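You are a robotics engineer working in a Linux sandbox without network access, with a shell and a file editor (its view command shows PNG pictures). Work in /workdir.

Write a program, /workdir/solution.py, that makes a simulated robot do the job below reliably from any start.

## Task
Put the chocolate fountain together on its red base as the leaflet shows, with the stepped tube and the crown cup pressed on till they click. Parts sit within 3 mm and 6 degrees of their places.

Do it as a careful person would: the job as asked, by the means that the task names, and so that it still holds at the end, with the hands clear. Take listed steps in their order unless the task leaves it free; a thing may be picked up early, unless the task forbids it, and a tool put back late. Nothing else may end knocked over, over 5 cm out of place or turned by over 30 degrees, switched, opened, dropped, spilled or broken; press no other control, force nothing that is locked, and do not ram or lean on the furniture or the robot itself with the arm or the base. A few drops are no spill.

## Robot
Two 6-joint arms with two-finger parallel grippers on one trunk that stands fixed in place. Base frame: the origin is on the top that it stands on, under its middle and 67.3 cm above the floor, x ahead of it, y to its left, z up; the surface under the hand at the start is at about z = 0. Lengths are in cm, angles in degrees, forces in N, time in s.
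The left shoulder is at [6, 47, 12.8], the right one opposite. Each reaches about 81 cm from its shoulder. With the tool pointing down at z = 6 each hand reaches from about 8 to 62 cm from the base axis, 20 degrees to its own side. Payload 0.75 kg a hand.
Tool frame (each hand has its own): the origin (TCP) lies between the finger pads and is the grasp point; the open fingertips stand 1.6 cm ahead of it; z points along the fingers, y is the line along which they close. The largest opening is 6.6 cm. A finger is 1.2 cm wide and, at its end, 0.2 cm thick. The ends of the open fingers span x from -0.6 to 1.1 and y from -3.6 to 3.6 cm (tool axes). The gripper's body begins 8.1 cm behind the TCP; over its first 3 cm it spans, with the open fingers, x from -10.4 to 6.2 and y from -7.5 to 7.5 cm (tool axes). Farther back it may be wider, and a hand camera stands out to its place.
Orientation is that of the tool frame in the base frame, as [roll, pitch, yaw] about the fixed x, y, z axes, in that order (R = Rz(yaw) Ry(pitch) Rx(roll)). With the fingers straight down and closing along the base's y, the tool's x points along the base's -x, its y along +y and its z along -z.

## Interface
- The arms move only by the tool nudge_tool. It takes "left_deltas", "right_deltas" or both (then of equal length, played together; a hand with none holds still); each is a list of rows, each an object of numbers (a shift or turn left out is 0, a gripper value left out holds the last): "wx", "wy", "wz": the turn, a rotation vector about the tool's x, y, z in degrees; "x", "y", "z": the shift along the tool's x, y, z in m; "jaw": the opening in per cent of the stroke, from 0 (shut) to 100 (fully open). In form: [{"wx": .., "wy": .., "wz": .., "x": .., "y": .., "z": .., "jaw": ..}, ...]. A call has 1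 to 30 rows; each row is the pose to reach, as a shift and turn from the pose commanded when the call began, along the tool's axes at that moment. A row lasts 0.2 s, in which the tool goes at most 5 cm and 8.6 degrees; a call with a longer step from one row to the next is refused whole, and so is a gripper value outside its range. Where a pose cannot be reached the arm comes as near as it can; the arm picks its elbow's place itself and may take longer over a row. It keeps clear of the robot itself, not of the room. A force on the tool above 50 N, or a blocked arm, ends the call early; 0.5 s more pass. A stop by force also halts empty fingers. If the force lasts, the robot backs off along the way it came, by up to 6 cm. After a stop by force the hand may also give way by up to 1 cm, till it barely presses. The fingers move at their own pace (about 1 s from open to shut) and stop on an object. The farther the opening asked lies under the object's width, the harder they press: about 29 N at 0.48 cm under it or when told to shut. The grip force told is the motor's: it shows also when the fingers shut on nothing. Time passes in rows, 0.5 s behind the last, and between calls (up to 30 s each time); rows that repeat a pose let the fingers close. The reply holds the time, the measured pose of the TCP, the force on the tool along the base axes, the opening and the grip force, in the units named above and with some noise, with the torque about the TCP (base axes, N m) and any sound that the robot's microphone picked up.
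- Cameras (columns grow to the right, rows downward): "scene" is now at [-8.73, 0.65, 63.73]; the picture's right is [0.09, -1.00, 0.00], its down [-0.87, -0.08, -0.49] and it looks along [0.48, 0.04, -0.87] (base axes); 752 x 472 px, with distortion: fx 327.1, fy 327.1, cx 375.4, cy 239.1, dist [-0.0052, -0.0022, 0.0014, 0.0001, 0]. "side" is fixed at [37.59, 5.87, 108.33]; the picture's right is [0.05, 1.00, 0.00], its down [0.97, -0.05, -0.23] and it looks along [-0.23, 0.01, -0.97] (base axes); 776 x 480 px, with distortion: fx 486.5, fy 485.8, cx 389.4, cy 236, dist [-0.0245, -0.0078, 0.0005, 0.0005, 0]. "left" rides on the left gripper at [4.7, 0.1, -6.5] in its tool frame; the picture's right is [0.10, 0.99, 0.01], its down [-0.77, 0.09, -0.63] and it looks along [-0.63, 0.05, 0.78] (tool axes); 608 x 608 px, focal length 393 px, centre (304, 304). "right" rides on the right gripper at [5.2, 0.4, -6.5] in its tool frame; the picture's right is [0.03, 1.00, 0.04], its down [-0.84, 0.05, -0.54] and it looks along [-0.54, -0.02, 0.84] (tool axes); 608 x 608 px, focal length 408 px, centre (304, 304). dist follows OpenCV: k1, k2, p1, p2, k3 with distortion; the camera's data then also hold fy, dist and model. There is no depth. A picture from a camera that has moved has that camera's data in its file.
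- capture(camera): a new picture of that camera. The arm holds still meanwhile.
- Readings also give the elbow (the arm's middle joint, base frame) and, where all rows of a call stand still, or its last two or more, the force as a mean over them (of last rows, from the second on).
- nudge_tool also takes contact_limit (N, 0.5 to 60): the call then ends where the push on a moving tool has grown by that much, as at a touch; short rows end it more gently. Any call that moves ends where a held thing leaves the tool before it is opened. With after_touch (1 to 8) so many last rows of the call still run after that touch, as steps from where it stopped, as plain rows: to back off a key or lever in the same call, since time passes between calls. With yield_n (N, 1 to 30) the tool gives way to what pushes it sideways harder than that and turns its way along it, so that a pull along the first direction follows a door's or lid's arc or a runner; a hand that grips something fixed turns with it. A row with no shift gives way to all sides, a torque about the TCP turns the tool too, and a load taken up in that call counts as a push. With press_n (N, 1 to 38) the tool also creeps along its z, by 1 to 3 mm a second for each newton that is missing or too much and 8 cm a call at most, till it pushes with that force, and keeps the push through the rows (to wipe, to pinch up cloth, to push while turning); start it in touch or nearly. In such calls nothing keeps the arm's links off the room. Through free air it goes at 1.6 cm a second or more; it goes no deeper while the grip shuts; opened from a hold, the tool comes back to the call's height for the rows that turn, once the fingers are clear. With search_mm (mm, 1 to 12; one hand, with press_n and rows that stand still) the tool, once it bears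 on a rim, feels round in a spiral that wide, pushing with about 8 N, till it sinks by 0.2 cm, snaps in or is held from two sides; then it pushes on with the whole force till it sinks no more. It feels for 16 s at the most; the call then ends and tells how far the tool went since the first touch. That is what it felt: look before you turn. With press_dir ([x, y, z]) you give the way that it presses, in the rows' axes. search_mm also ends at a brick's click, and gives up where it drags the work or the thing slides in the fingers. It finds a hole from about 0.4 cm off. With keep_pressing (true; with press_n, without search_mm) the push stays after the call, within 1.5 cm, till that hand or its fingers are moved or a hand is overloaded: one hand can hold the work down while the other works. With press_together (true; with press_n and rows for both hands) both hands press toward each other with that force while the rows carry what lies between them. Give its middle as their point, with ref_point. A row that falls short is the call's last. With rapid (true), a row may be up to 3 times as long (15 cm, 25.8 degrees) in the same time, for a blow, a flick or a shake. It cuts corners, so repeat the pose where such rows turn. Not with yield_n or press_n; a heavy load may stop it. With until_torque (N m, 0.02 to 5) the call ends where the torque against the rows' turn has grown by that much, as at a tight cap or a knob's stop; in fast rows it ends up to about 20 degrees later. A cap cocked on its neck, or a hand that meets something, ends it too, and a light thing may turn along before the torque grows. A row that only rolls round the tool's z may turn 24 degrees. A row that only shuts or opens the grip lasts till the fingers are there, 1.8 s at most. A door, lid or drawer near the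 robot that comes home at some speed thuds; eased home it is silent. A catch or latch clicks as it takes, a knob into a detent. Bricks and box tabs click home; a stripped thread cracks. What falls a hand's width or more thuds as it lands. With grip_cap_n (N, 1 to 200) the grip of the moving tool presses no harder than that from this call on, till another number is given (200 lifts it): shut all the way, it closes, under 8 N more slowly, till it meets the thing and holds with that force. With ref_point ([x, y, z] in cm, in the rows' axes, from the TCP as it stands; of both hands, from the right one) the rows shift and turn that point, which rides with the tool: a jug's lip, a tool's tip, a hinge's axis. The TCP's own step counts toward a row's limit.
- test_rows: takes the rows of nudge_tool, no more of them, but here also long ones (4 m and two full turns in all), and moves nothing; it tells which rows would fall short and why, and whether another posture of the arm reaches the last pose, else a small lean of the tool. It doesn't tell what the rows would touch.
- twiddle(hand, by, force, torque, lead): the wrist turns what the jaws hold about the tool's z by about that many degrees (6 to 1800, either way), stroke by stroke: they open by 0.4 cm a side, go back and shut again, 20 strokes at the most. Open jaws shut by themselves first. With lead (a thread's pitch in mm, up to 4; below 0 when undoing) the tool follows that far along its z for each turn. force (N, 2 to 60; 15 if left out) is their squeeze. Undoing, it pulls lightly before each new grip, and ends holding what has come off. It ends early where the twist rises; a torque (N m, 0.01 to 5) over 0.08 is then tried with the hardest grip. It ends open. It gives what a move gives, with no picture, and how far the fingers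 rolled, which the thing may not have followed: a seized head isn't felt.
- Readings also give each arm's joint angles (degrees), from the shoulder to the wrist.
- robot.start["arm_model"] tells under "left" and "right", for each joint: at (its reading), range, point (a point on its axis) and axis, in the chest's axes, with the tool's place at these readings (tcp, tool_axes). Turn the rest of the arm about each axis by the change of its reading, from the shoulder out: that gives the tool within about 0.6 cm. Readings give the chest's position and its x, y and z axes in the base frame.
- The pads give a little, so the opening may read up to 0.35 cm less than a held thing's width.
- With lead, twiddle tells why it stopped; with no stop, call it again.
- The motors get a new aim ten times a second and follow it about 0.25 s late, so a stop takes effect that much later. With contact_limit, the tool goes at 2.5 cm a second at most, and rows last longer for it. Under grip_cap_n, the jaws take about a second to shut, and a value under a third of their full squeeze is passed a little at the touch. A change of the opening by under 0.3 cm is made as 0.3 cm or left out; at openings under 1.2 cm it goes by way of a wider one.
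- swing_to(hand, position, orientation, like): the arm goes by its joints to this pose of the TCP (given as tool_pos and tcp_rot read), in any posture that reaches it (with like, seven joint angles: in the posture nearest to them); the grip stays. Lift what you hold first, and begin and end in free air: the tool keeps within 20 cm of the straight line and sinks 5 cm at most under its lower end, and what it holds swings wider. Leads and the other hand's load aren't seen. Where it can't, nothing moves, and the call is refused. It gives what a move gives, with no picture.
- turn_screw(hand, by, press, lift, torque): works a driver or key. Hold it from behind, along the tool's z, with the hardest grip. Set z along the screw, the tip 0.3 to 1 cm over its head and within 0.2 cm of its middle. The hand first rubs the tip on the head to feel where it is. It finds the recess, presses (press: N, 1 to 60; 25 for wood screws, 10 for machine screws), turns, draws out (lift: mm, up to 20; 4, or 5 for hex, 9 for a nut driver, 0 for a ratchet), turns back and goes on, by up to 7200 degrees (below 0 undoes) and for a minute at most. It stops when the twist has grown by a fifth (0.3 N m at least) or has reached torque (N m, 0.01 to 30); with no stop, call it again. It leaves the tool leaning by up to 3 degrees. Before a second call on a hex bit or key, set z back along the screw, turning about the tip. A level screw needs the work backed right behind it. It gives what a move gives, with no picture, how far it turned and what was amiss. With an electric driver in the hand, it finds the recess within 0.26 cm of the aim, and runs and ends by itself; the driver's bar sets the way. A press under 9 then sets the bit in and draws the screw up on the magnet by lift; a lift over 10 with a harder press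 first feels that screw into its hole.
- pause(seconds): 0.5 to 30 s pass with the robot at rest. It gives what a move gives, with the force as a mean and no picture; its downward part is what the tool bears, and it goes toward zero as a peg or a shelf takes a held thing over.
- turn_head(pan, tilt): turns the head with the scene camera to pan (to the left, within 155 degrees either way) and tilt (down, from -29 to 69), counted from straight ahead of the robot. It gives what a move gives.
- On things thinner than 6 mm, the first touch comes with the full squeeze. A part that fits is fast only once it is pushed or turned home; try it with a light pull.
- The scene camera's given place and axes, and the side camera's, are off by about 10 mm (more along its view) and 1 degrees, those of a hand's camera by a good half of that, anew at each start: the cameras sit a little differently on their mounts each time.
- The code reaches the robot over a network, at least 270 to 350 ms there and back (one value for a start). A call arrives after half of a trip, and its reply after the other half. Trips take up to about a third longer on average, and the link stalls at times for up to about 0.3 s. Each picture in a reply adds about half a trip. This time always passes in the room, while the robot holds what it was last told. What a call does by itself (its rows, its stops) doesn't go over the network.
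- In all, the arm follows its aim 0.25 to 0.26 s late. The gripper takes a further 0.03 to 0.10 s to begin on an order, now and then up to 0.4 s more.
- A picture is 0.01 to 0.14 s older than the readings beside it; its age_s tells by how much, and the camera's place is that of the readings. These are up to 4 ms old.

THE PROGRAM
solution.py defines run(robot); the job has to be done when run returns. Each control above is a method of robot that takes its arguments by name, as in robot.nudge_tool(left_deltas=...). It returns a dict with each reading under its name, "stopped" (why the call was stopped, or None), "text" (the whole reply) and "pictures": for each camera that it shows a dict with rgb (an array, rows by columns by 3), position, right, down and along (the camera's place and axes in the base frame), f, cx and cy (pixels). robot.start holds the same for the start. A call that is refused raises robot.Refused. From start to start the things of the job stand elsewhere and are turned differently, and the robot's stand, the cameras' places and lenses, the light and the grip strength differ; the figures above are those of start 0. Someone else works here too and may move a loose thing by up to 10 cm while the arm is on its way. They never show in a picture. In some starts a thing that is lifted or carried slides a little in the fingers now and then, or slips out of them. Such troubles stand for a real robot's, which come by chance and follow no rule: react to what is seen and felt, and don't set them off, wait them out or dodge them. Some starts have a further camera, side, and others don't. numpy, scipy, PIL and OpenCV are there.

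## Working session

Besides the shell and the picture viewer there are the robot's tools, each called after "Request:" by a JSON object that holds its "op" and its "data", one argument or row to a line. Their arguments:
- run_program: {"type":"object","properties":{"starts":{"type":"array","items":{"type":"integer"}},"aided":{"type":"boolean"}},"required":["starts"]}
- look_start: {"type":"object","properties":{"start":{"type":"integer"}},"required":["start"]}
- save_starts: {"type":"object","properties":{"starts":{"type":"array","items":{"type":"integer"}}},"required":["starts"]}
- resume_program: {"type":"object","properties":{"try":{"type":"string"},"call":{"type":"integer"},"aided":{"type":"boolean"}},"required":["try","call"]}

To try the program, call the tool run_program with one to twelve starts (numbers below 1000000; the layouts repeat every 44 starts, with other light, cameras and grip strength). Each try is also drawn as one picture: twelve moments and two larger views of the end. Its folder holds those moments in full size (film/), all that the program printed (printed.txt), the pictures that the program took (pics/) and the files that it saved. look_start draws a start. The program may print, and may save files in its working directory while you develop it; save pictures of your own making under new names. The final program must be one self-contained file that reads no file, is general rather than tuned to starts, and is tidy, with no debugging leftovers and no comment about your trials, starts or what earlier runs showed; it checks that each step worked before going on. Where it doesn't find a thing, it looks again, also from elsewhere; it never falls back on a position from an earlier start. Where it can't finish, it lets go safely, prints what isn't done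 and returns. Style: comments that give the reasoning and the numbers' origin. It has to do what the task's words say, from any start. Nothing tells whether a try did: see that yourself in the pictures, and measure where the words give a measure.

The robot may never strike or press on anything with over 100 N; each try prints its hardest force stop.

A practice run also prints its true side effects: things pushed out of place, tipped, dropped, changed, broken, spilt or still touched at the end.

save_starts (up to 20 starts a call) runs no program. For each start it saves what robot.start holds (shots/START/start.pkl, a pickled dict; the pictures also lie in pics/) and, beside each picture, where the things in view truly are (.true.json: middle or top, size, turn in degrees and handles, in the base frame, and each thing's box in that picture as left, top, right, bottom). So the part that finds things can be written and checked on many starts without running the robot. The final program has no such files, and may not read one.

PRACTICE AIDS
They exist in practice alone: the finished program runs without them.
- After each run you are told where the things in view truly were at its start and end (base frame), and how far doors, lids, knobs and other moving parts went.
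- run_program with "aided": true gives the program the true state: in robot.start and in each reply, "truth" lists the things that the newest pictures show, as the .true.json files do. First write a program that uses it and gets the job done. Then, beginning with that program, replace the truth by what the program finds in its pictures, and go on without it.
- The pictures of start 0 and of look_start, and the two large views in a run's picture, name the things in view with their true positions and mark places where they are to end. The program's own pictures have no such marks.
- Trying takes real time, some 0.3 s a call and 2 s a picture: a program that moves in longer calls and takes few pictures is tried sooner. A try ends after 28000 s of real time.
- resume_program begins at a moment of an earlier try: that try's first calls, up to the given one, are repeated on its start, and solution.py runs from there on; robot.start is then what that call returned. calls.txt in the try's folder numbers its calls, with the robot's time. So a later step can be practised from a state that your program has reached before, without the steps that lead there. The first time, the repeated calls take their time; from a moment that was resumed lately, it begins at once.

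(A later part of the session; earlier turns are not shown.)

View /workdir/v/m1.png

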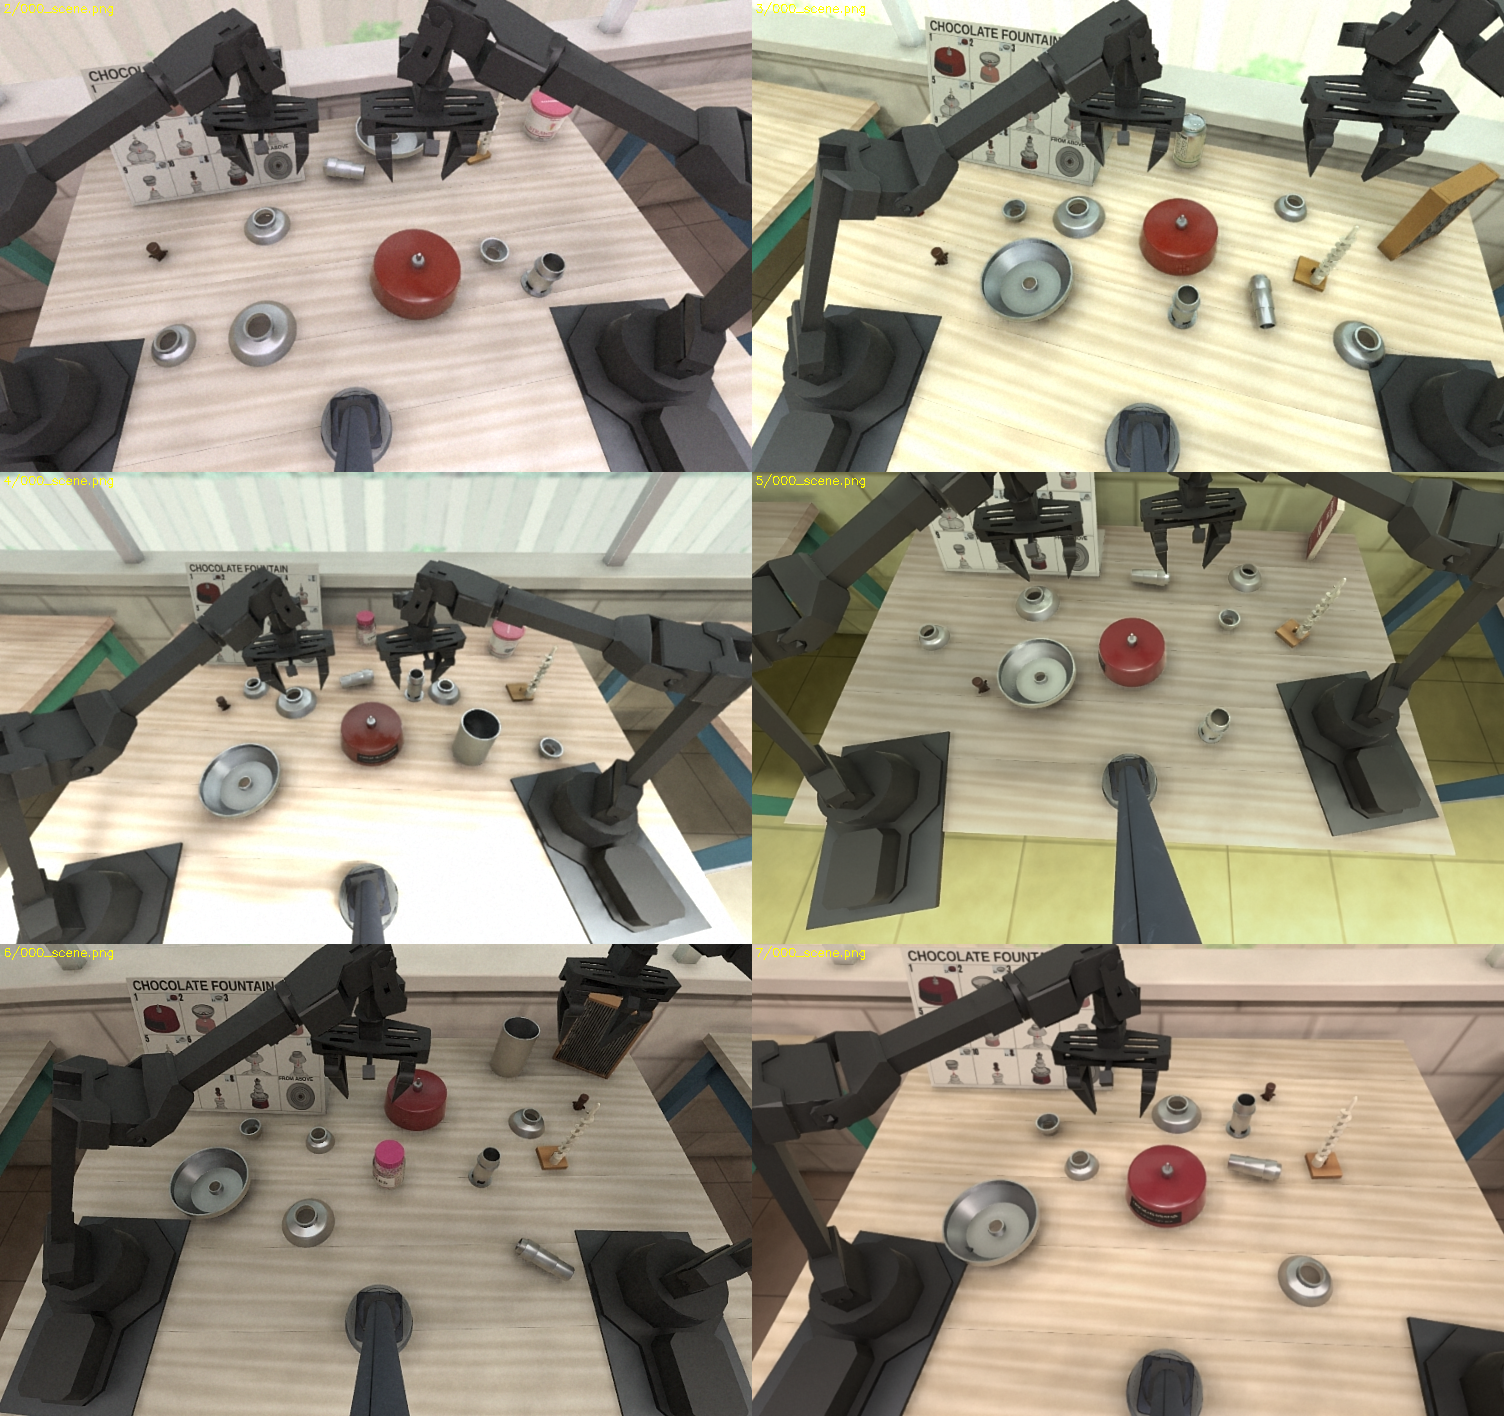

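View /workdir/v/m2.png

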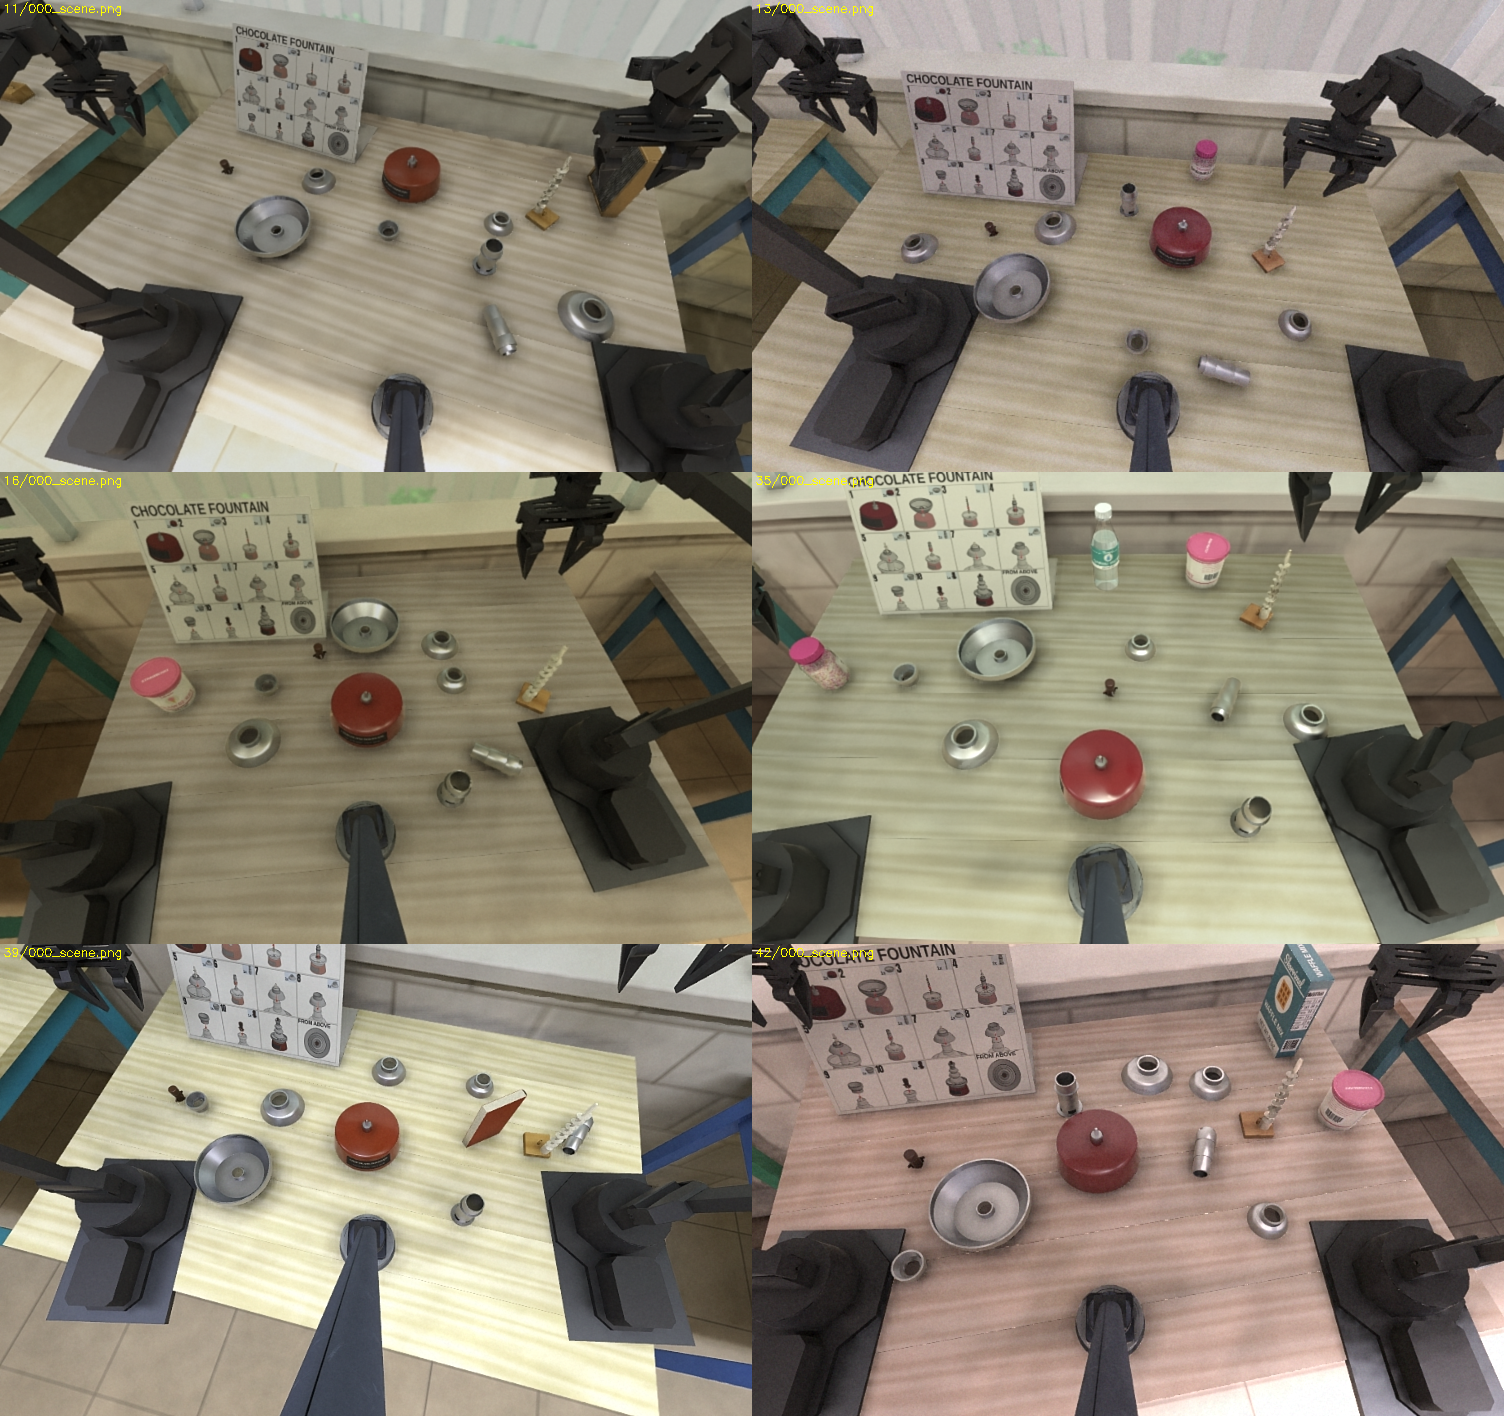

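```bash
cd /workdir && cat > dev/kin0.py <<'E'
import pickle,numpy as np
from scipy.spatial.transform import Rotation as Rot
np.set_printoptions(precision=3,suppress=True,linewidth=200)
def fk(m,q):
    R=np.eye(3);t=np.zeros(3);pts=[];axs=[]
    for i in range(7):
        a=np.array(m['axis'][i]);p=np.array(m['point'][i])
        pts.append(R@p+t);axs.append(R@a)
        if np.linalg.norm(a)<.5: continue
        Ri=Rot.from_rotvec(a/np.linalg.norm(a)*np.radians(q[i]-m['at'][i])).as_matrix()
        t=t+R@(p-Ri@p);R=R@Ri
    return R@np.array(m['tcp'])+t,R@np.array(m['tool_axes']).T,np.array(pts),np.array(axs)
for s in (0,7):
  d=pickle.load(open(f'shots/{s}/start.pkl','rb'))
  for h in('left','right'):
    m=d['arm_model'][h]
    p,R,P,A=fk(m,[0,0,0,90,0,0,0]);print(h,p);print(R);print(np.c_[P,A])
    print(Rot.from_euler('xyz',d[h+'_tcp_rot'],degrees=True).as_matrix()-np.array(m['tool_axes']).T)
for h in('left','right'):
  L=[]
  for s in range(60):
    d=pickle.load(open(f'shots/{s}/start.pkl','rb'))
    R=Rot.from_euler('xyz',d[h+'_tcp_rot'],degrees=True).as_matrix();c=d['pictures'][h]
    L.append(np.r_[R.T@(c['position']-d[h+'_tool_pos']),R.T@c['along'],R.T@c['right'],c['f'],c['rgb'].shape[:2],'dist' in c])
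  L=np.array(L);print(L.min(0),L.mean(0),L.max(0),sep='\n')
E
python3 dev/kin0.py; python3 - <<'E'
import json,glob,numpy as np
for s in range(44):
    th={}
    for f in glob.glob(f'/workdir/shots/{s}/pics/*.true.json'):
        for t in json.load(open(f))['things']: th[t['name']]=t
    o=f'{s:2d} '
    for n in ['fountain base','steel basin','auger','wide tower tube','large tier','stepped tower tube','middle tier','small tier','crown cup','auger guide']:
        c=th[n]['centre'];o+=f"{n[:3]} {np.hypot(c[0]-6,c[1]-47):3.0f}/{np.hypot(c[0]-6,c[1]+47):3.0f} "
    c=th['stepped tower tube']
    print(o,c['yaw'],th['steel basin']['size'][0],th['auger']['size'][2])
E
```

```text
left [61.932 47.003 30.018]
[[ 0.001 -0.     1.   ]
 [-0.001  1.     0.   ]
 [-1.    -0.001  0.001]]
[[ 6.    47.    -4.8    0.     0.    -1.   ]
 [ 6.    47.     0.    -0.     1.     0.   ]
 [ 6.    47.     0.     0.     0.     0.   ]
 [11.951 46.996 30.008 -0.     1.     0.   ]
 [31.946 46.996 30.007 -1.     0.    -0.   ]
 [41.948 47.    30.011 -0.     1.    -0.   ]
 [52.43  47.005 30.013 -1.    -0.    -0.   ]]
[[-0.     0.     0.   ]
 [ 0.    -0.     0.001]
 [-0.     0.001 -0.   ]]
right [ 61.923 -46.992  30.014]
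[[ 0.001 -0.     1.   ]
 [ 0.001  1.     0.   ]
 [-1.     0.001  0.001]]
[[  6.    -47.     -4.8     0.      0.      1.   ]
 [  6.    -47.      0.     -0.      1.      0.   ]
 [  6.    -47.      0.      0.      0.      0.   ]
 [ 11.953 -47.002  30.009  -0.      1.     -0.   ]
 [ 31.949 -46.997  30.002   1.      0.      0.   ]
 [ 41.951 -47.001  30.009  -0.      1.      0.   ]
 [ 52.422 -46.999  30.013   1.      0.      0.   ]]
[[-0.    -0.     0.   ]
 [-0.    -0.     0.001]
 [-0.     0.001 -0.   ]]
left [61.933 46.999 29.99 ]
[[ 0.001  0.     1.   ]
 [-0.001  1.    -0.   ]
 [-1.    -0.001  0.001]]
[[ 6.    47.    -4.8    0.     0.    -1.   ]
 [ 6.    47.     0.     0.     1.     0.   ]
 [ 6.    47.     0.     0.     0.     0.   ]
 [11.957 47.004 30.003  0.     1.     0.   ]
 [31.96  46.996 30.005 -1.     0.     0.   ]
 [41.96  46.999 29.996  0.     1.     0.   ]
 [52.432 47.    29.987 -1.     0.     0.   ]]
[[-0.    -0.001 -0.001]
 [-0.001  0.    -0.   ]
 [ 0.001 -0.     0.   ]]
right [ 61.925 -47.004  30.007]
[[ 0.001  0.     1.   ]
 [ 0.001  1.    -0.   ]
 [-1.     0.001  0.001]]
[[  6.    -47.     -4.8     0.      0.      1.   ]
 [  6.    -47.      0.      0.      1.      0.   ]
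 [  6.    -47.      0.      0.      0.      0.   ]
 [ 11.951 -46.997  30.001   0.      1.      0.   ]
 [ 31.953 -46.997  30.01    1.     -0.      0.   ]
 [ 41.956 -47.001  30.004   0.      1.      0.   ]
 [ 52.431 -47.004  29.997   1.     -0.      0.   ]]
[[-0.    -0.001  0.001]
 [-0.001  0.    -0.   ]
 [-0.001 -0.     0.   ]]
[  4.383  -0.947  -6.933  -0.639  -0.034   0.766  -0.046   0.986  -0.094 349.2   608.    608.      0.   ]
[  4.999  -0.28   -6.623  -0.574   0.04    0.816   0.068   0.995  -0.001 390.698 608.    608.      0.   ]
[  5.659   0.413  -6.264  -0.494   0.103   0.865   0.165   1.      0.1   438.7   608.    608.      0.   ]
[  4.379  -0.463  -6.913  -0.641  -0.099   0.766  -0.163   0.987  -0.086 349.    608.    608.      0.   ]
[  4.969   0.239  -6.591  -0.571  -0.029   0.818  -0.054   0.996  -0.002 394.113 608.    608.      0.   ]
[  5.458   0.896  -6.268  -0.497   0.037   0.863   0.042   1.      0.087 442.7   608.    608.      0.   ]
 0 fou  47/ 49 ste  57/ 59 aug  75/ 26 wid  64/ 42 lar  18/ 76 ste  62/ 34 mid  78/ 17 sma  79/ 36 cro  19/ 96 aug  18/ 85  179.0 16.0 18.0
 1 fou  47/ 53 ste  23/ 74 aug  91/ 27 wid  83/ 36 lar  45/ 73 ste  78/ 22 mid  88/ 61 sma  70/ 49 cro  71/ 62 aug  28/ 84  -67.0 15.3 17.1
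 2 fou  62/ 39 ste  83/ 66 aug  95/ 52 wid  84/ 19 lar  33/ 63 ste  67/ 65 mid  46/ 71 sma  19/ 78 cro  79/ 29 aug  29/ 89  -105.0 17.9 16.9
 3 fou  60/ 52 ste  31/ 71 aug  80/ 29 wid  55/ 44 lar  47/ 72 ste  69/ 33 mid  84/ 17 sma  86/ 45 cro  39/ 83 aug  23/ 90  -175.0 16.0 16.6
 4 fou  61/ 49 ste  31/ 74 aug 104/ 33 wid  79/ 48 lar  56/ 74 ste  71/ 63 mid  86/ 43 sma  56/ 88 cro  97/ 16 aug  48/ 91  95.0 17.3 17.9
 5 fou  57/ 48 ste  37/ 67 aug  95/ 22 wid  66/ 28 lar  52/ 77 ste  75/ 57 mid  95/ 43 sma  36/ 96 cro  82/ 34 aug  27/ 79  72.0 16.6 18.0
 6 fou  67/ 56 ste  23/ 82 aug  86/ 28 wid  70/ 35 lar  35/ 62 ste  76/ 19 mid  87/ 39 sma  45/ 67 cro  37/ 82 aug 101/ 41  -123.0 14.9 17.7
 7 fou  51/ 58 ste  20/ 82 aug  81/ 45 wid  73/ 60 lar  64/ 71 ste  69/ 50 mid  70/ 30 sma  40/ 76 cro  43/ 88 aug  84/ 65  82.0 16.4 18.1
 8 fou  63/ 49 ste  26/ 80 aug  87/ 48 wid  57/ 63 lar  49/ 74 ste  47/ 60 mid  79/ 35 sma  78/ 61 cro  46/ 91 aug  21/ 93  -13.0 15.4 17.1
 9 fou  67/ 62 ste  52/ 73 aug  87/ 65 wid  50/ 45 lar  73/ 30 ste  82/ 55 mid  26/ 75 sma  45/ 59 cro  41/ 79 aug  24/106  87.0 15.1 17.3
10 fou  46/ 56 ste  23/ 77 aug  94/ 40 wid  74/ 50 lar  57/ 69 ste  87/ 48 mid  81/ 26 sma  38/ 83 cro  68/ 32 aug  35/ 90  99.0 16.1 18.4
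11 fou  66/ 71 ste  31/ 86 aug  87/ 47 wid  68/ 41 lar  85/ 20 ste  65/ 31 mid  50/ 89 sma  77/ 47 cro  50/ 63 aug  47/112  21.0 17.2 17.4
12 fou  75/ 22 ste  57/ 47 aug  96/ 37 wid  38/ 64 lar  64/ 59 ste  29/ 65 mid  41/ 74 sma  82/ 68 cro  73/ 47 aug  26/ 95  -112.0 15.3 16.7
13 fou  57/ 53 ste  20/ 78 aug  75/ 38 wid  52/ 68 lar  35/ 79 ste  60/ 34 mid  20/105 sma  75/ 24 cro  44/ 51 aug  25/ 92  -99.0 15.0 16.2
14 fou  63/ 51 ste  28/ 76 aug  91/ 23 wid  78/ 65 lar  53/ 73 ste  78/ 34 mid  57/ 41 sma  39/ 92 cro  90/ 52 aug  41/105  -101.0 17.7 17.3
15 fou  48/ 61 ste  32/ 82 aug  89/ 48 wid  91/ 29 lar  72/ 68 ste  78/ 43 mid  80/ 54 sma  60/ 49 cro  38/ 98 aug  64/ 60  -108.0 15.9 18.4
16 fou  55/ 46 ste  69/ 58 aug  88/ 17 wid  65/ 30 lar  31/ 70 ste  75/ 19 mid  81/ 41 sma  76/ 32 cro  42/ 71 aug  56/ 63  52.0 17.2 17.6
17 fou  46/ 51 ste  36/ 81 aug  86/ 30 wid  81/ 53 lar  58/ 71 ste  89/ 69 mid  67/ 32 sma  69/ 51 cro  41/102 aug  50/ 84  -132.0 17.1 18.6
18 fou  46/ 55 ste  22/ 75 aug  80/ 62 wid  55/ 65 lar  40/ 81 ste  78/ 50 mid  83/ 31 sma  65/ 40 cro  16/ 93 aug  31/ 97  -112.0 16.3 17.8
19 fou  49/ 52 ste  24/ 71 aug  83/ 58 wid  69/ 49 lar  37/ 77 ste  52/ 70 mid  66/ 71 sma  68/ 36 cro  38/ 93 aug  29/ 91  -92.0 16.0 16.6
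20 fou  62/ 50 ste  30/ 73 aug  93/ 25 wid  77/ 36 lar  57/ 65 ste  69/ 26 mid  95/ 39 sma  38/ 93 cro  77/ 27 aug  54/ 82  168.0 16.3 17.0
21 fou  48/ 56 ste  68/ 66 aug  88/ 31 wid  67/ 27 lar  20/ 78 ste  77/ 56 mid  85/ 19 sma  63/ 34 cro  32/ 92 aug  37/ 80  -37.0 15.4 17.2
22 fou  51/ 51 ste  23/ 75 aug  80/ 23 wid  38/ 56 lar  34/ 68 ste  69/ 47 mid  65/ 35 sma  68/ 34 cro  20/ 81 aug  17/ 89  88.0 16.2 16.8
23 fou  61/ 52 ste  22/ 76 aug  94/ 27 wid  45/ 57 lar  48/ 66 ste  77/ 64 mid  84/ 43 sma  50/ 47 cro  55/ 74 aug  51/ 82  113.0 15.8 17.0
24 fou  65/ 59 ste  24/ 71 aug  88/ 41 wid  49/ 52 lar  49/ 65 ste  61/ 43 mid  70/ 25 sma  34/ 75 cro  76/ 40 aug  16/ 81  -173.0 14.8 18.0
25 fou  49/ 71 ste  27/ 91 aug  81/ 41 wid  67/ 56 lar  56/ 90 ste  36/ 72 mid  55/ 43 sma  76/ 70 cro  56/112 aug  65/ 78  32.0 17.5 17.8
26 fou  49/ 60 ste  25/ 75 aug  81/ 35 wid  61/ 47 lar  45/ 80 ste  43/ 52 mid  77/ 19 sma  75/ 57 cro  41/ 97 aug  33/ 94  -161.0 15.3 17.5
27 fou  66/ 58 ste  37/ 74 aug  90/ 28 wid  49/ 54 lar  27/ 69 ste  58/ 43 mid  78/ 36 sma  61/ 33 cro  38/ 93 aug  30/ 84  75.0 15.3 16.9
28 fou  54/ 50 ste  29/ 66 aug  99/ 39 wid  87/ 50 lar  36/ 75 ste  75/ 63 mid  78/ 19 sma  76/ 39 cro  68/ 52 aug  18/ 90  19.0 15.4 16.8
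29 fou  50/ 66 ste  22/ 76 aug  81/ 53 wid  69/ 60 lar  45/ 85 ste  40/ 58 mid  62/ 47 sma  53/ 44 cro  33/ 96 aug  22/ 91  -175.0 15.5 16.7
30 fou  45/ 52 ste  28/ 75 aug  89/ 30 wid  58/ 37 lar  46/ 71 ste  66/ 50 mid  67/ 33 sma  67/ 27 cro  38/ 87 aug  58/ 48  44.0 15.6 16.8
31 fou  58/ 44 ste  37/ 64 aug  82/ 38 wid  66/ 55 lar  55/ 65 ste  95/ 21 mid  79/ 61 sma  49/ 88 cro  89/ 31 aug  42/ 83  -3.0 15.8 18.3
32 fou  48/ 56 ste  27/ 71 aug  72/ 49 wid  79/ 37 lar  49/ 73 ste  61/ 33 mid  66/ 56 sma  61/ 47 cro  15/ 81 aug  27/ 78  -33.0 16.1 17.3
33 fou  58/ 59 ste  34/ 70 aug  86/ 34 wid  75/ 35 lar  35/ 59 ste  81/ 47 mid  81/ 21 sma  28/ 87 cro  58/ 42 aug  17/ 78  79.0 15.1 16.5
34 fou  63/ 63 ste  26/ 69 aug  79/ 56 wid  73/ 45 lar  35/ 68 ste  67/ 34 mid  53/ 45 sma  71/ 25 cro  29/ 84 aug  22/ 77  -170.0 16.5 17.3
35 fou  50/ 46 ste  52/ 73 aug  97/ 41 wid  70/ 24 lar  34/ 71 ste  77/ 29 mid  89/ 16 sma  71/ 50 cro  41/ 88 aug  60/ 49  -38.0 15.1 16.5
36 fou  55/ 50 ste  30/ 67 aug  91/ 48 wid  69/ 46 lar  36/ 75 ste  67/ 37 mid  91/ 31 sma  74/ 64 cro  40/ 88 aug  67/ 55  -24.0 16.5 16.9
37 fou  39/ 62 ste  21/ 88 aug  86/ 48 wid  58/ 36 lar  39/ 93 ste  75/ 51 mid  57/ 64 sma  18/104 cro  65/ 45 aug  42/108  27.0 17.7 17.9
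38 fou  53/ 47 ste  30/ 68 aug  97/ 26 wid  67/ 31 lar  51/ 67 ste  85/ 44 mid  82/ 15 sma  45/ 78 cro  80/ 31 aug  34/ 83  -164.0 17.5 17.0
39 fou  49/ 51 ste  21/ 75 aug  86/ 18 wid  66/ 28 lar  36/ 72 ste  94/ 19 mid  62/ 56 sma  79/ 39 cro  26/ 90 aug  27/ 96  148.0 15.3 17.2
40 fou  58/ 51 ste  29/ 67 aug  94/ 43 wid  47/ 50 lar  61/ 69 ste  56/ 39 mid  71/ 43 sma  26/ 79 cro  76/ 63 aug  43/ 64  37.0 15.6 16.8
41 fou  52/ 49 ste  22/ 75 aug  88/ 44 wid  76/ 37 lar  86/ 24 ste  66/ 58 mid  39/ 79 sma  26/ 87 cro  34/ 91 aug  79/ 18  -122.0 15.5 17.8
42 fou  52/ 55 ste  28/ 71 aug  85/ 35 wid  54/ 67 lar  73/ 60 ste  70/ 38 mid  83/ 50 sma  77/ 21 cro  14/ 80 aug  26/ 88  166.0 17.3 18.1
43 fou  47/ 68 ste  34/ 88 aug  79/ 46 wid  62/ 50 lar  23/ 71 ste  67/ 65 mid  71/ 40 sma  54/ 46 cro  28/111 aug  21/ 91  -19.0 15.5 16.6
```

```bash
cd /workdir && cat > dev/kin.py <<'E'
import numpy as np
from scipy.spatial.transform import Rotation as Rot
SHOULDER={'left':np.array([6.,47,12.8]),'right':np.array([6.,-47,12.8])}
SIGN={'left':-1.,'right':1.}
UP=np.hypot(5.955,30.0);OFF=np.arctan2(5.955,30.0);FORE=30.0;HAND=19.97
LO=np.array([-175,-104,2,-175,-105,-175.]);HI=np.array([175,70,178,175,126,175.])
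T0=np.array([[0,0,1.],[0,1,0],[-1,0,0]])
def rx(a): c,s=np.cos(a),np.sin(a);return np.array([[1,0,0],[0,c,-s],[0,s,c]])
def ry(a): c,s=np.cos(a),np.sin(a);return np.array([[c,0,s],[0,1,0],[-s,0,c]])
def rz(a): c,s=np.cos(a),np.sin(a);return np.array([[c,-s,0],[s,c,0],[0,0,1]])
def fk(h,q):
    s=SIGN[h];q=np.radians(q)
    A=rz(s*q[0])@ry(q[1]);e=SHOULDER[h]+A@[5.955,0,30]
    B=A@ry(q[2]-np.pi/2);w=e+B[:,0]*FORE
    R=B@rx(s*q[3])@ry(q[4])@rx(s*q[5])@T0
    return w+R[:,2]*HAND,R
def ik(h,p,R):
    s=SIGN[h];w=p-R[:,2]*HAND-SHOULDER[h];r=np.hypot(w[0],w[1]);d=np.linalg.norm(w)
    if d>UP+FORE-.05: return []
    q1=np.arctan2(w[1],w[0])
    a=np.arccos((UP*UP+d*d-FORE*FORE)/(2*UP*d));b=np.arccos((UP*UP+FORE*FORE-d*d)/(2*UP*FORE))
    q2=np.arctan2(r,w[2])-a-OFF;q3=np.pi-b+OFF
    M=(rz(q1)@ry(q2+q3-np.pi/2)).T@R@T0.T
    out=[]
    for f in(1,-1):
        q5=f*np.arccos(np.clip(M[0,0],-1,1));q4=np.arctan2(f*M[1,0],-f*M[2,0]);q6=np.arctan2(f*M[0,1],f*M[0,2])
        q=np.degrees([s*q1,q2,q3,s*q4,q5,s*q6])
        if (q>=LO).all() and (q<=HI).all(): out.append(q)
    return out
def pose(az,el,flip=False):
    R=rz(np.radians(az))@ry(np.radians(el))@T0
    return R@rz(np.pi) if flip else R
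E
cat > dev/ex1.py <<'E'
import pickle,time
LOG=[]
def run(robot):
    st={'r':robot.start}
    def q_of(h): q=st['r'][h+'_joint angles'];return np.array(q[:2]+q[3:])
    def swing(h,p,R):
        qs=ik(h,np.array(p,float),R)
        if not qs: print('no ik',h,p);return False
        q=min(qs,key=lambda q:abs(q-q_of(h)).sum())
        try:
            r=robot.swing_to(hand=h,position=[float(v) for v in p],orientation=Rot.from_matrix(R).as_euler('xyz',degrees=True).tolist(),like=[q[0],q[1],0,*q[2:]])
        except robot.Refused as e:
            print('refused',h,p,e);return False
        st['r']=r
        print(h,'t',r['clock'],'err',np.round(np.array(r[h+'_tool_pos'])-p,2),'q',q.round(1),'dq',(q_of(h)-q).round(1),r[h+'_wrist_force'],r['stopped'])
        return True
    def cap(c):
        r=robot.capture(camera=c);LOG.append((c,r));return r
    def look(h,t,az,el,d,flip=False):
        R=pose(az,el,flip);cam=np.array([5,0,-6.5]);al=np.array([-.42,0,.907])
        p=np.array(t)-R@(cam+al*d)
        if swing(h,p,R): return cap(h)
    T={t['name']:t for t in robot.start['truth']} if isinstance(robot.start['truth'],list) else robot.start['truth']
    print(robot.start['truth'])
    r=robot.nudge_tool(left_deltas=[{'z':-0.04}]);print(r['text']);print(r.keys(),list(r['pictures']))
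    r=cap('left');print(r['text']);print(r.keys())
    L=np.array(T['leaflet']['centre'])
    look('left',L+[0,0,1],-10,55,30)
    for dy in (9,-9):
        look('left',L+[1,dy,3],-10,55,19)
        look('left',L+[-3,dy,-5],-10,65,19)
    for n,t in T.items():
        if n in('leaflet','drying peg') : continue
        c=np.array(t['centre']);h='left' if c[1]>0 else 'right'
        v=c-SHOULDER[h];az=np.degrees(np.arctan2(v[1],v[0]))
        print(n)
        d=17+max(t['size'])*.6
        p=np.array(st['r'][h+'_tool_pos']);swing(h,SHOULDER[h]+rz(np.radians(az))@[35,0,20],pose(az,80))
        for el in(100,70,45):
            if n=='auger' and el!=45: continue
            look(h,c,az,el,d)
        swing(h,SHOULDER[h]+rz(np.radians(az))@[35,0,20],pose(az,80))
    pickle.dump(LOG,open('log.pkl','wb'))
E
cat dev/kin.py dev/ex1.py > solution.py; cd dev; python3 -c "
from kin import *
print(fk('left',[55.35, 37.66, 31.57, -0.03, 111.81, 55.01]));print(ik('left',*fk('left',[55.35, 37.66, 31.57, -20.03, 81.81, 55.01])))
print(fk('right',[20.45, -3.14, 91.86, -0.09, 92.03, 20.32]))"; cat ../shots/35/pics/000_scene.true.json
```

```text
(array([34.85192031,  5.2718207 , 23.58297006]), array([[-0.99993387,  0.00581912, -0.00991976],
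       [ 0.00566787,  0.99986829,  0.0152077 ],
       [ 0.01000695,  0.01515047, -0.99983515]]))
[array([ 55.35,  37.66,  31.57, -20.03,  81.81,  55.01]), array([  55.35,   37.66,   31.57,  159.97,  -81.81, -124.99])]
(array([ 37.89994654, -35.13827548,  23.78303691]), array([[-0.99992881, -0.00225882, -0.01171621],
       [-0.00218811,  0.99997934, -0.00604426],
       [ 0.01172962, -0.00601819, -0.99991309]]))
{"time_s": 0.0, "things": [{"name": "fountain base", "centre": [16.5, -2.2, 4.1], "size": [14.4, 14.4, 8.9], "yaw": 159.0, "tilt": 0, "foot_top_z": [-0.4, 8.5], "box": [307, 257, 393, 348]}, {"name": "steel basin", "centre": [46.0, 14.4, 1.7], "size": [15.1, 15.1, 4.0], "yaw": -132.0, "tilt": 0, "foot_top_z": [-0.4, 3.7], "box": [205, 146, 284, 209]}, {"name": "auger", "centre": [46.3, -41.6, 9.1], "size": [2.0, 2.0, 16.5], "yaw": -123.0, "tilt": 0, "foot_top_z": [0.9, 17.4], "box": [507, 78, 540, 148]}, {"name": "wide tower tube", "centre": [5.1, -23.2, 3.7], "size": [4.7, 4.7, 8.1], "yaw": 146.0, "tilt": 0, "foot_top_z": [-0.4, 7.7], "box": [478, 324, 520, 366]}, {"name": "large tier", "centre": [27.3, 20.3, 1.3], "size": [10.2, 10.2, 3.3], "yaw": -113.0, "tilt": 0, "foot_top_z": [-0.4, 3.0], "box": [189, 247, 247, 298]}, {"name": "middle tier", "centre": [20.6, -40.4, 1.2], "size": [8.3, 8.3, 3.1], "yaw": -113.0, "tilt": 0, "foot_top_z": [-0.4, 2.7], "box": [531, 231, 577, 270]}, {"name": "small tier", "centre": [43.1, -14.1, 1.0], "size": [6.5, 6.5, 2.8], "yaw": 95.0, "tilt": 0, "foot_top_z": [-0.4, 2.5], "box": [373, 161, 404, 190]}, {"name": "auger guide", "centre": [33.5, -6.2, 1.5], "size": [3.1, 3.1, 3.7], "yaw": -75.0, "tilt": 0, "foot_top_z": [-0.4, 3.3], "box": [351, 207, 366, 225]}, {"name": "stepped tower tube", "centre": [27.1, -26.9, 1.3], "size":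 [3.5, 3.5, 9.0], "yaw": -38.0, "tilt": 93, "foot_top_z": [-0.7, 3.3], "box": [458, 205, 489, 250]}, {"name": "crown cup", "centre": [43.9, 32.7, 0.9], "size": [4.6, 4.6, 2.5], "yaw": -24.0, "tilt": 0, "foot_top_z": [-0.4, 2.1], "box": [141, 191, 167, 215]}, {"name": "jar of sprinkles", "centre": [46.8, 47.7, 4.6], "size": [6.2, 5.9, 9.9], "yaw": 88.0, "tilt": 0, "foot_top_z": [-0.4, 9.6], "box": [37, 165, 99, 219]}, {"name": "leaflet", "centre": [69.3, 20.6, 11.9], "size": [38.8, 17.8, 24.5], "yaw": -99.0, "tilt": 0, "foot_top_z": [-0.4, 24.1], "box": [85, -7, 306, 144]}, {"name": "drying peg", "centre": [47.0, -40.5, 1.0], "size": [5.3, 5.3, 2.6], "yaw": -48.0, "tilt": 0, "foot_top_z": [-0.4, 2.3], "box": [488, 131, 521, 159]}]}
```

Request:
{"op": "run_program", "data": {
  "starts": [35],
  "aided": true
}}

```text
start 35: the program ran to its end; ended at 127 s after 91 calls; force stops 0; side effects: none; picture: runs/005_start35/film.png
truly, at the start (base frame, cm): fountain base middle [16.5, -2.2, 4.1], turned 159.0 degrees; steel basin middle [46.0, 14.4, 1.7], turned -132.0 degrees; auger middle [46.3, -41.6, 9.1], turned -123.0 degrees; wide tower tube middle [5.1, -23.2, 3.7], turned 146.0 degrees; large tier middle [27.3, 20.3, 1.3], turned -113.0 degrees; middle tier middle [20.6, -40.4, 1.2], turned -113.0 degrees; small tier middle [43.1, -14.1, 1.0], turned 95.0 degrees; auger guide middle [33.5, -6.2, 1.5], turned -75.0 degrees; stepped tower tube middle [27.1, -26.9, 1.3], turned -38.0 degrees; crown cup middle [43.9, 32.7, 0.9], turned -24.0 degrees; jar of sprinkles middle [46.8, 47.7, 4.6], turned 88.0 degrees; leaflet middle [69.3, 20.6, 11.9], turned -99.0 degrees; drying peg middle [47.0, -40.5, 1.0], turned -48.0 degrees
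truly, at the end (base frame, cm): fountain base middle [16.5, -2.2, 4.1], turned 159.0 degrees; steel basin middle [46.0, 14.4, 1.7], turned -132.0 degrees; auger middle [46.3, -41.6, 9.1], turned -123.0 degrees; wide tower tube middle [5.1, -23.2, 3.7], turned 146.0 degrees; large tier middle [27.3, 20.3, 1.3], turned -113.0 degrees; middle tier middle [20.6, -40.4, 1.2], turned -113.0 degrees; small tier middle [43.1, -14.1, 1.0], turned 95.0 degrees; auger guide middle [33.5, -6.2, 1.5], turned -75.0 degrees; stepped tower tube middle [27.1, -26.9, 1.3], turned -38.0 degrees; crown cup middle [43.9, 32.7, 0.9], turned -24.0 degrees; jar of sprinkles middle [46.8, 47.7, 4.6], turned 88.0 degrees; drying peg middle [47.0, -40.5, 1.0], turned -48.0 degrees; pint of strawberry ice cream middle [61.8, -32.7, 4.2], turned 149.0 degrees; bottle of water middle [63.9, -10.4, 9.1], turned -85.0 degrees
] None
right t 88.5 err [-0.28 -0.32 -0.71] q [56.  33.7 60.1  0.  96.2 -0. ] dq [ 0.1  0.3  1.1 -0.  -0.   0. ] [-2.9, -4.1, -0.6] None
right t 91.0 err [-0.09 -0.08 -1.14] q [ 56.   5. 110.   0.  45.   0.] dq [ 0.1  1.6 -0.2 -0.2  0.5 -0.2] [1.4, 3.2, 0.1] None
right t 93.4 err [-0.19 -0.09 -0.79] q [ 56.   -2.5 139.3   0.   -1.8  -0. ] dq [ 0.2  1.  -0.1  2.1  0.5 -2.1] [2.3, 2.4, -0.8] None
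right t 96.8 err [ 0.21  0.14 -1.2 ] q [56.  -5.6 77.7  0.  97.9 -0. ] dq [-0.1  1.1  1.  -0.1 -0.1  0.1] [0.3, -1.1, -2.3] None
stepped tower tube
right t 98.1 err [ 0.1   0.23 -1.14] q [43.6 -5.6 77.7  0.  97.9 -0. ] dq [ 0.2  1.1  0.8 -0.1 -0.   0. ] [-0.3, 0.2, -0.8] None
right t 99.8 err [ 0.01 -0.   -0.44] q [ 43.6  -7.9 113.4  -0.   84.5  -0. ] dq [ 0.1  1.1 -0.2 -0.1  0.5 -0.1] [3.7, 2.3, 0.6] None
right t 102.0 err [-0.06 -0.05 -0.1 ] q [ 43.6 -41.9 146.5   0.   55.4   0. ] dq [-0.   0.6 -0.3 -0.   0.6 -0.4] [1.0, 1.3, 1.1] None
refused right [ 17.76917334 -35.78860739   7.95302628] it found no way there; nothing moved
right t 105.2 err [-0.05 -0.09 -0.69] q [43.6 -5.6 77.7  0.  97.9 -0. ] dq [-0.1 -0.1  1.4 -0.  -0.5  0.1] [-2.4, -2.4, -2.5] None
crown cup
left t 106.8 err [-0.1   0.01 -0.58] q [20.7 -5.6 77.7  0.  97.9 -0. ] dq [-0.1  0.2  0.9  0.1 -0.  -0.1] [-3.0, 0.6, -2.7] None
left t 108.3 err [-0.05  0.13 -0.07] q [20.7 15.4 89.5  0.  85.   0. ] dq [-0.2  0.2 -0.1 -0.   0.4 -0.1] [0.2, -0.4, 2.0] None
left t 110.6 err [-0.11 -0.   -0.71] q [ 20.7 -10.9 128.9   0.   41.9  -0. ] dq [ 0.1  1.3 -0.1 -0.1  0.4  0.2] [2.2, -1.0, 0.1] None
left t 113.1 err [-0.2   0.01 -0.49] q [ 20.7 -18.8 157.    0.   -3.2  -0. ] dq [ 0.1  0.8 -0.2 -0.6  0.8  0.8] [3.4, -1.4, 0.1] None
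left t 116.6 err [-0.02  0.12 -0.63] q [20.7 -5.6 77.7  0.  97.9 -0. ] dq [-0.2 -0.1  1.3  0.1 -0.5  0. ] [-3.1, 1.2, -3.3] None
jar of sprinkles
left t 118.0 err [-0.11 -0.03 -0.57] q [-1.  -5.6 77.7 -0.  97.9  0. ] dq [-0.   0.1  0.9  0.  -0.  -0.1] [-3.3, -0.2, -3.2] None
left t 119.4 err [-0.03  0.1  -0.11] q [-1.  12.4 80.8 -0.  96.8 -0. ] dq [-0.1  0.2 -0.   0.   0.3 -0.2] [0.2, 0.3, 2.0] None
left t 121.8 err [-0.01 -0.   -0.58] q [ -1.  -19.2 124.4   0.   54.8  -0. ] dq [ 0.1  1.3 -0.3 -0.1  0.6  0.1] [3.0, -0.9, 1.1] None
left t 124.1 err [-0.12  0.02 -0.43] q [ -1.  -35.6 155.8   0.   14.8  -0. ] dq [ 0.1  0.7 -0.1 -0.6  0.8  0.4] [3.1, 0.2, 0.0] None
left t 127.2 err [-0.06  0.13 -0.55] q [-1.  -5.6 77.7 -0.  97.9  0. ] dq [-0.1 -0.1  1.1 -0.1 -0.4 -0. ] [-3.1, -0.8, -3.4] None
```

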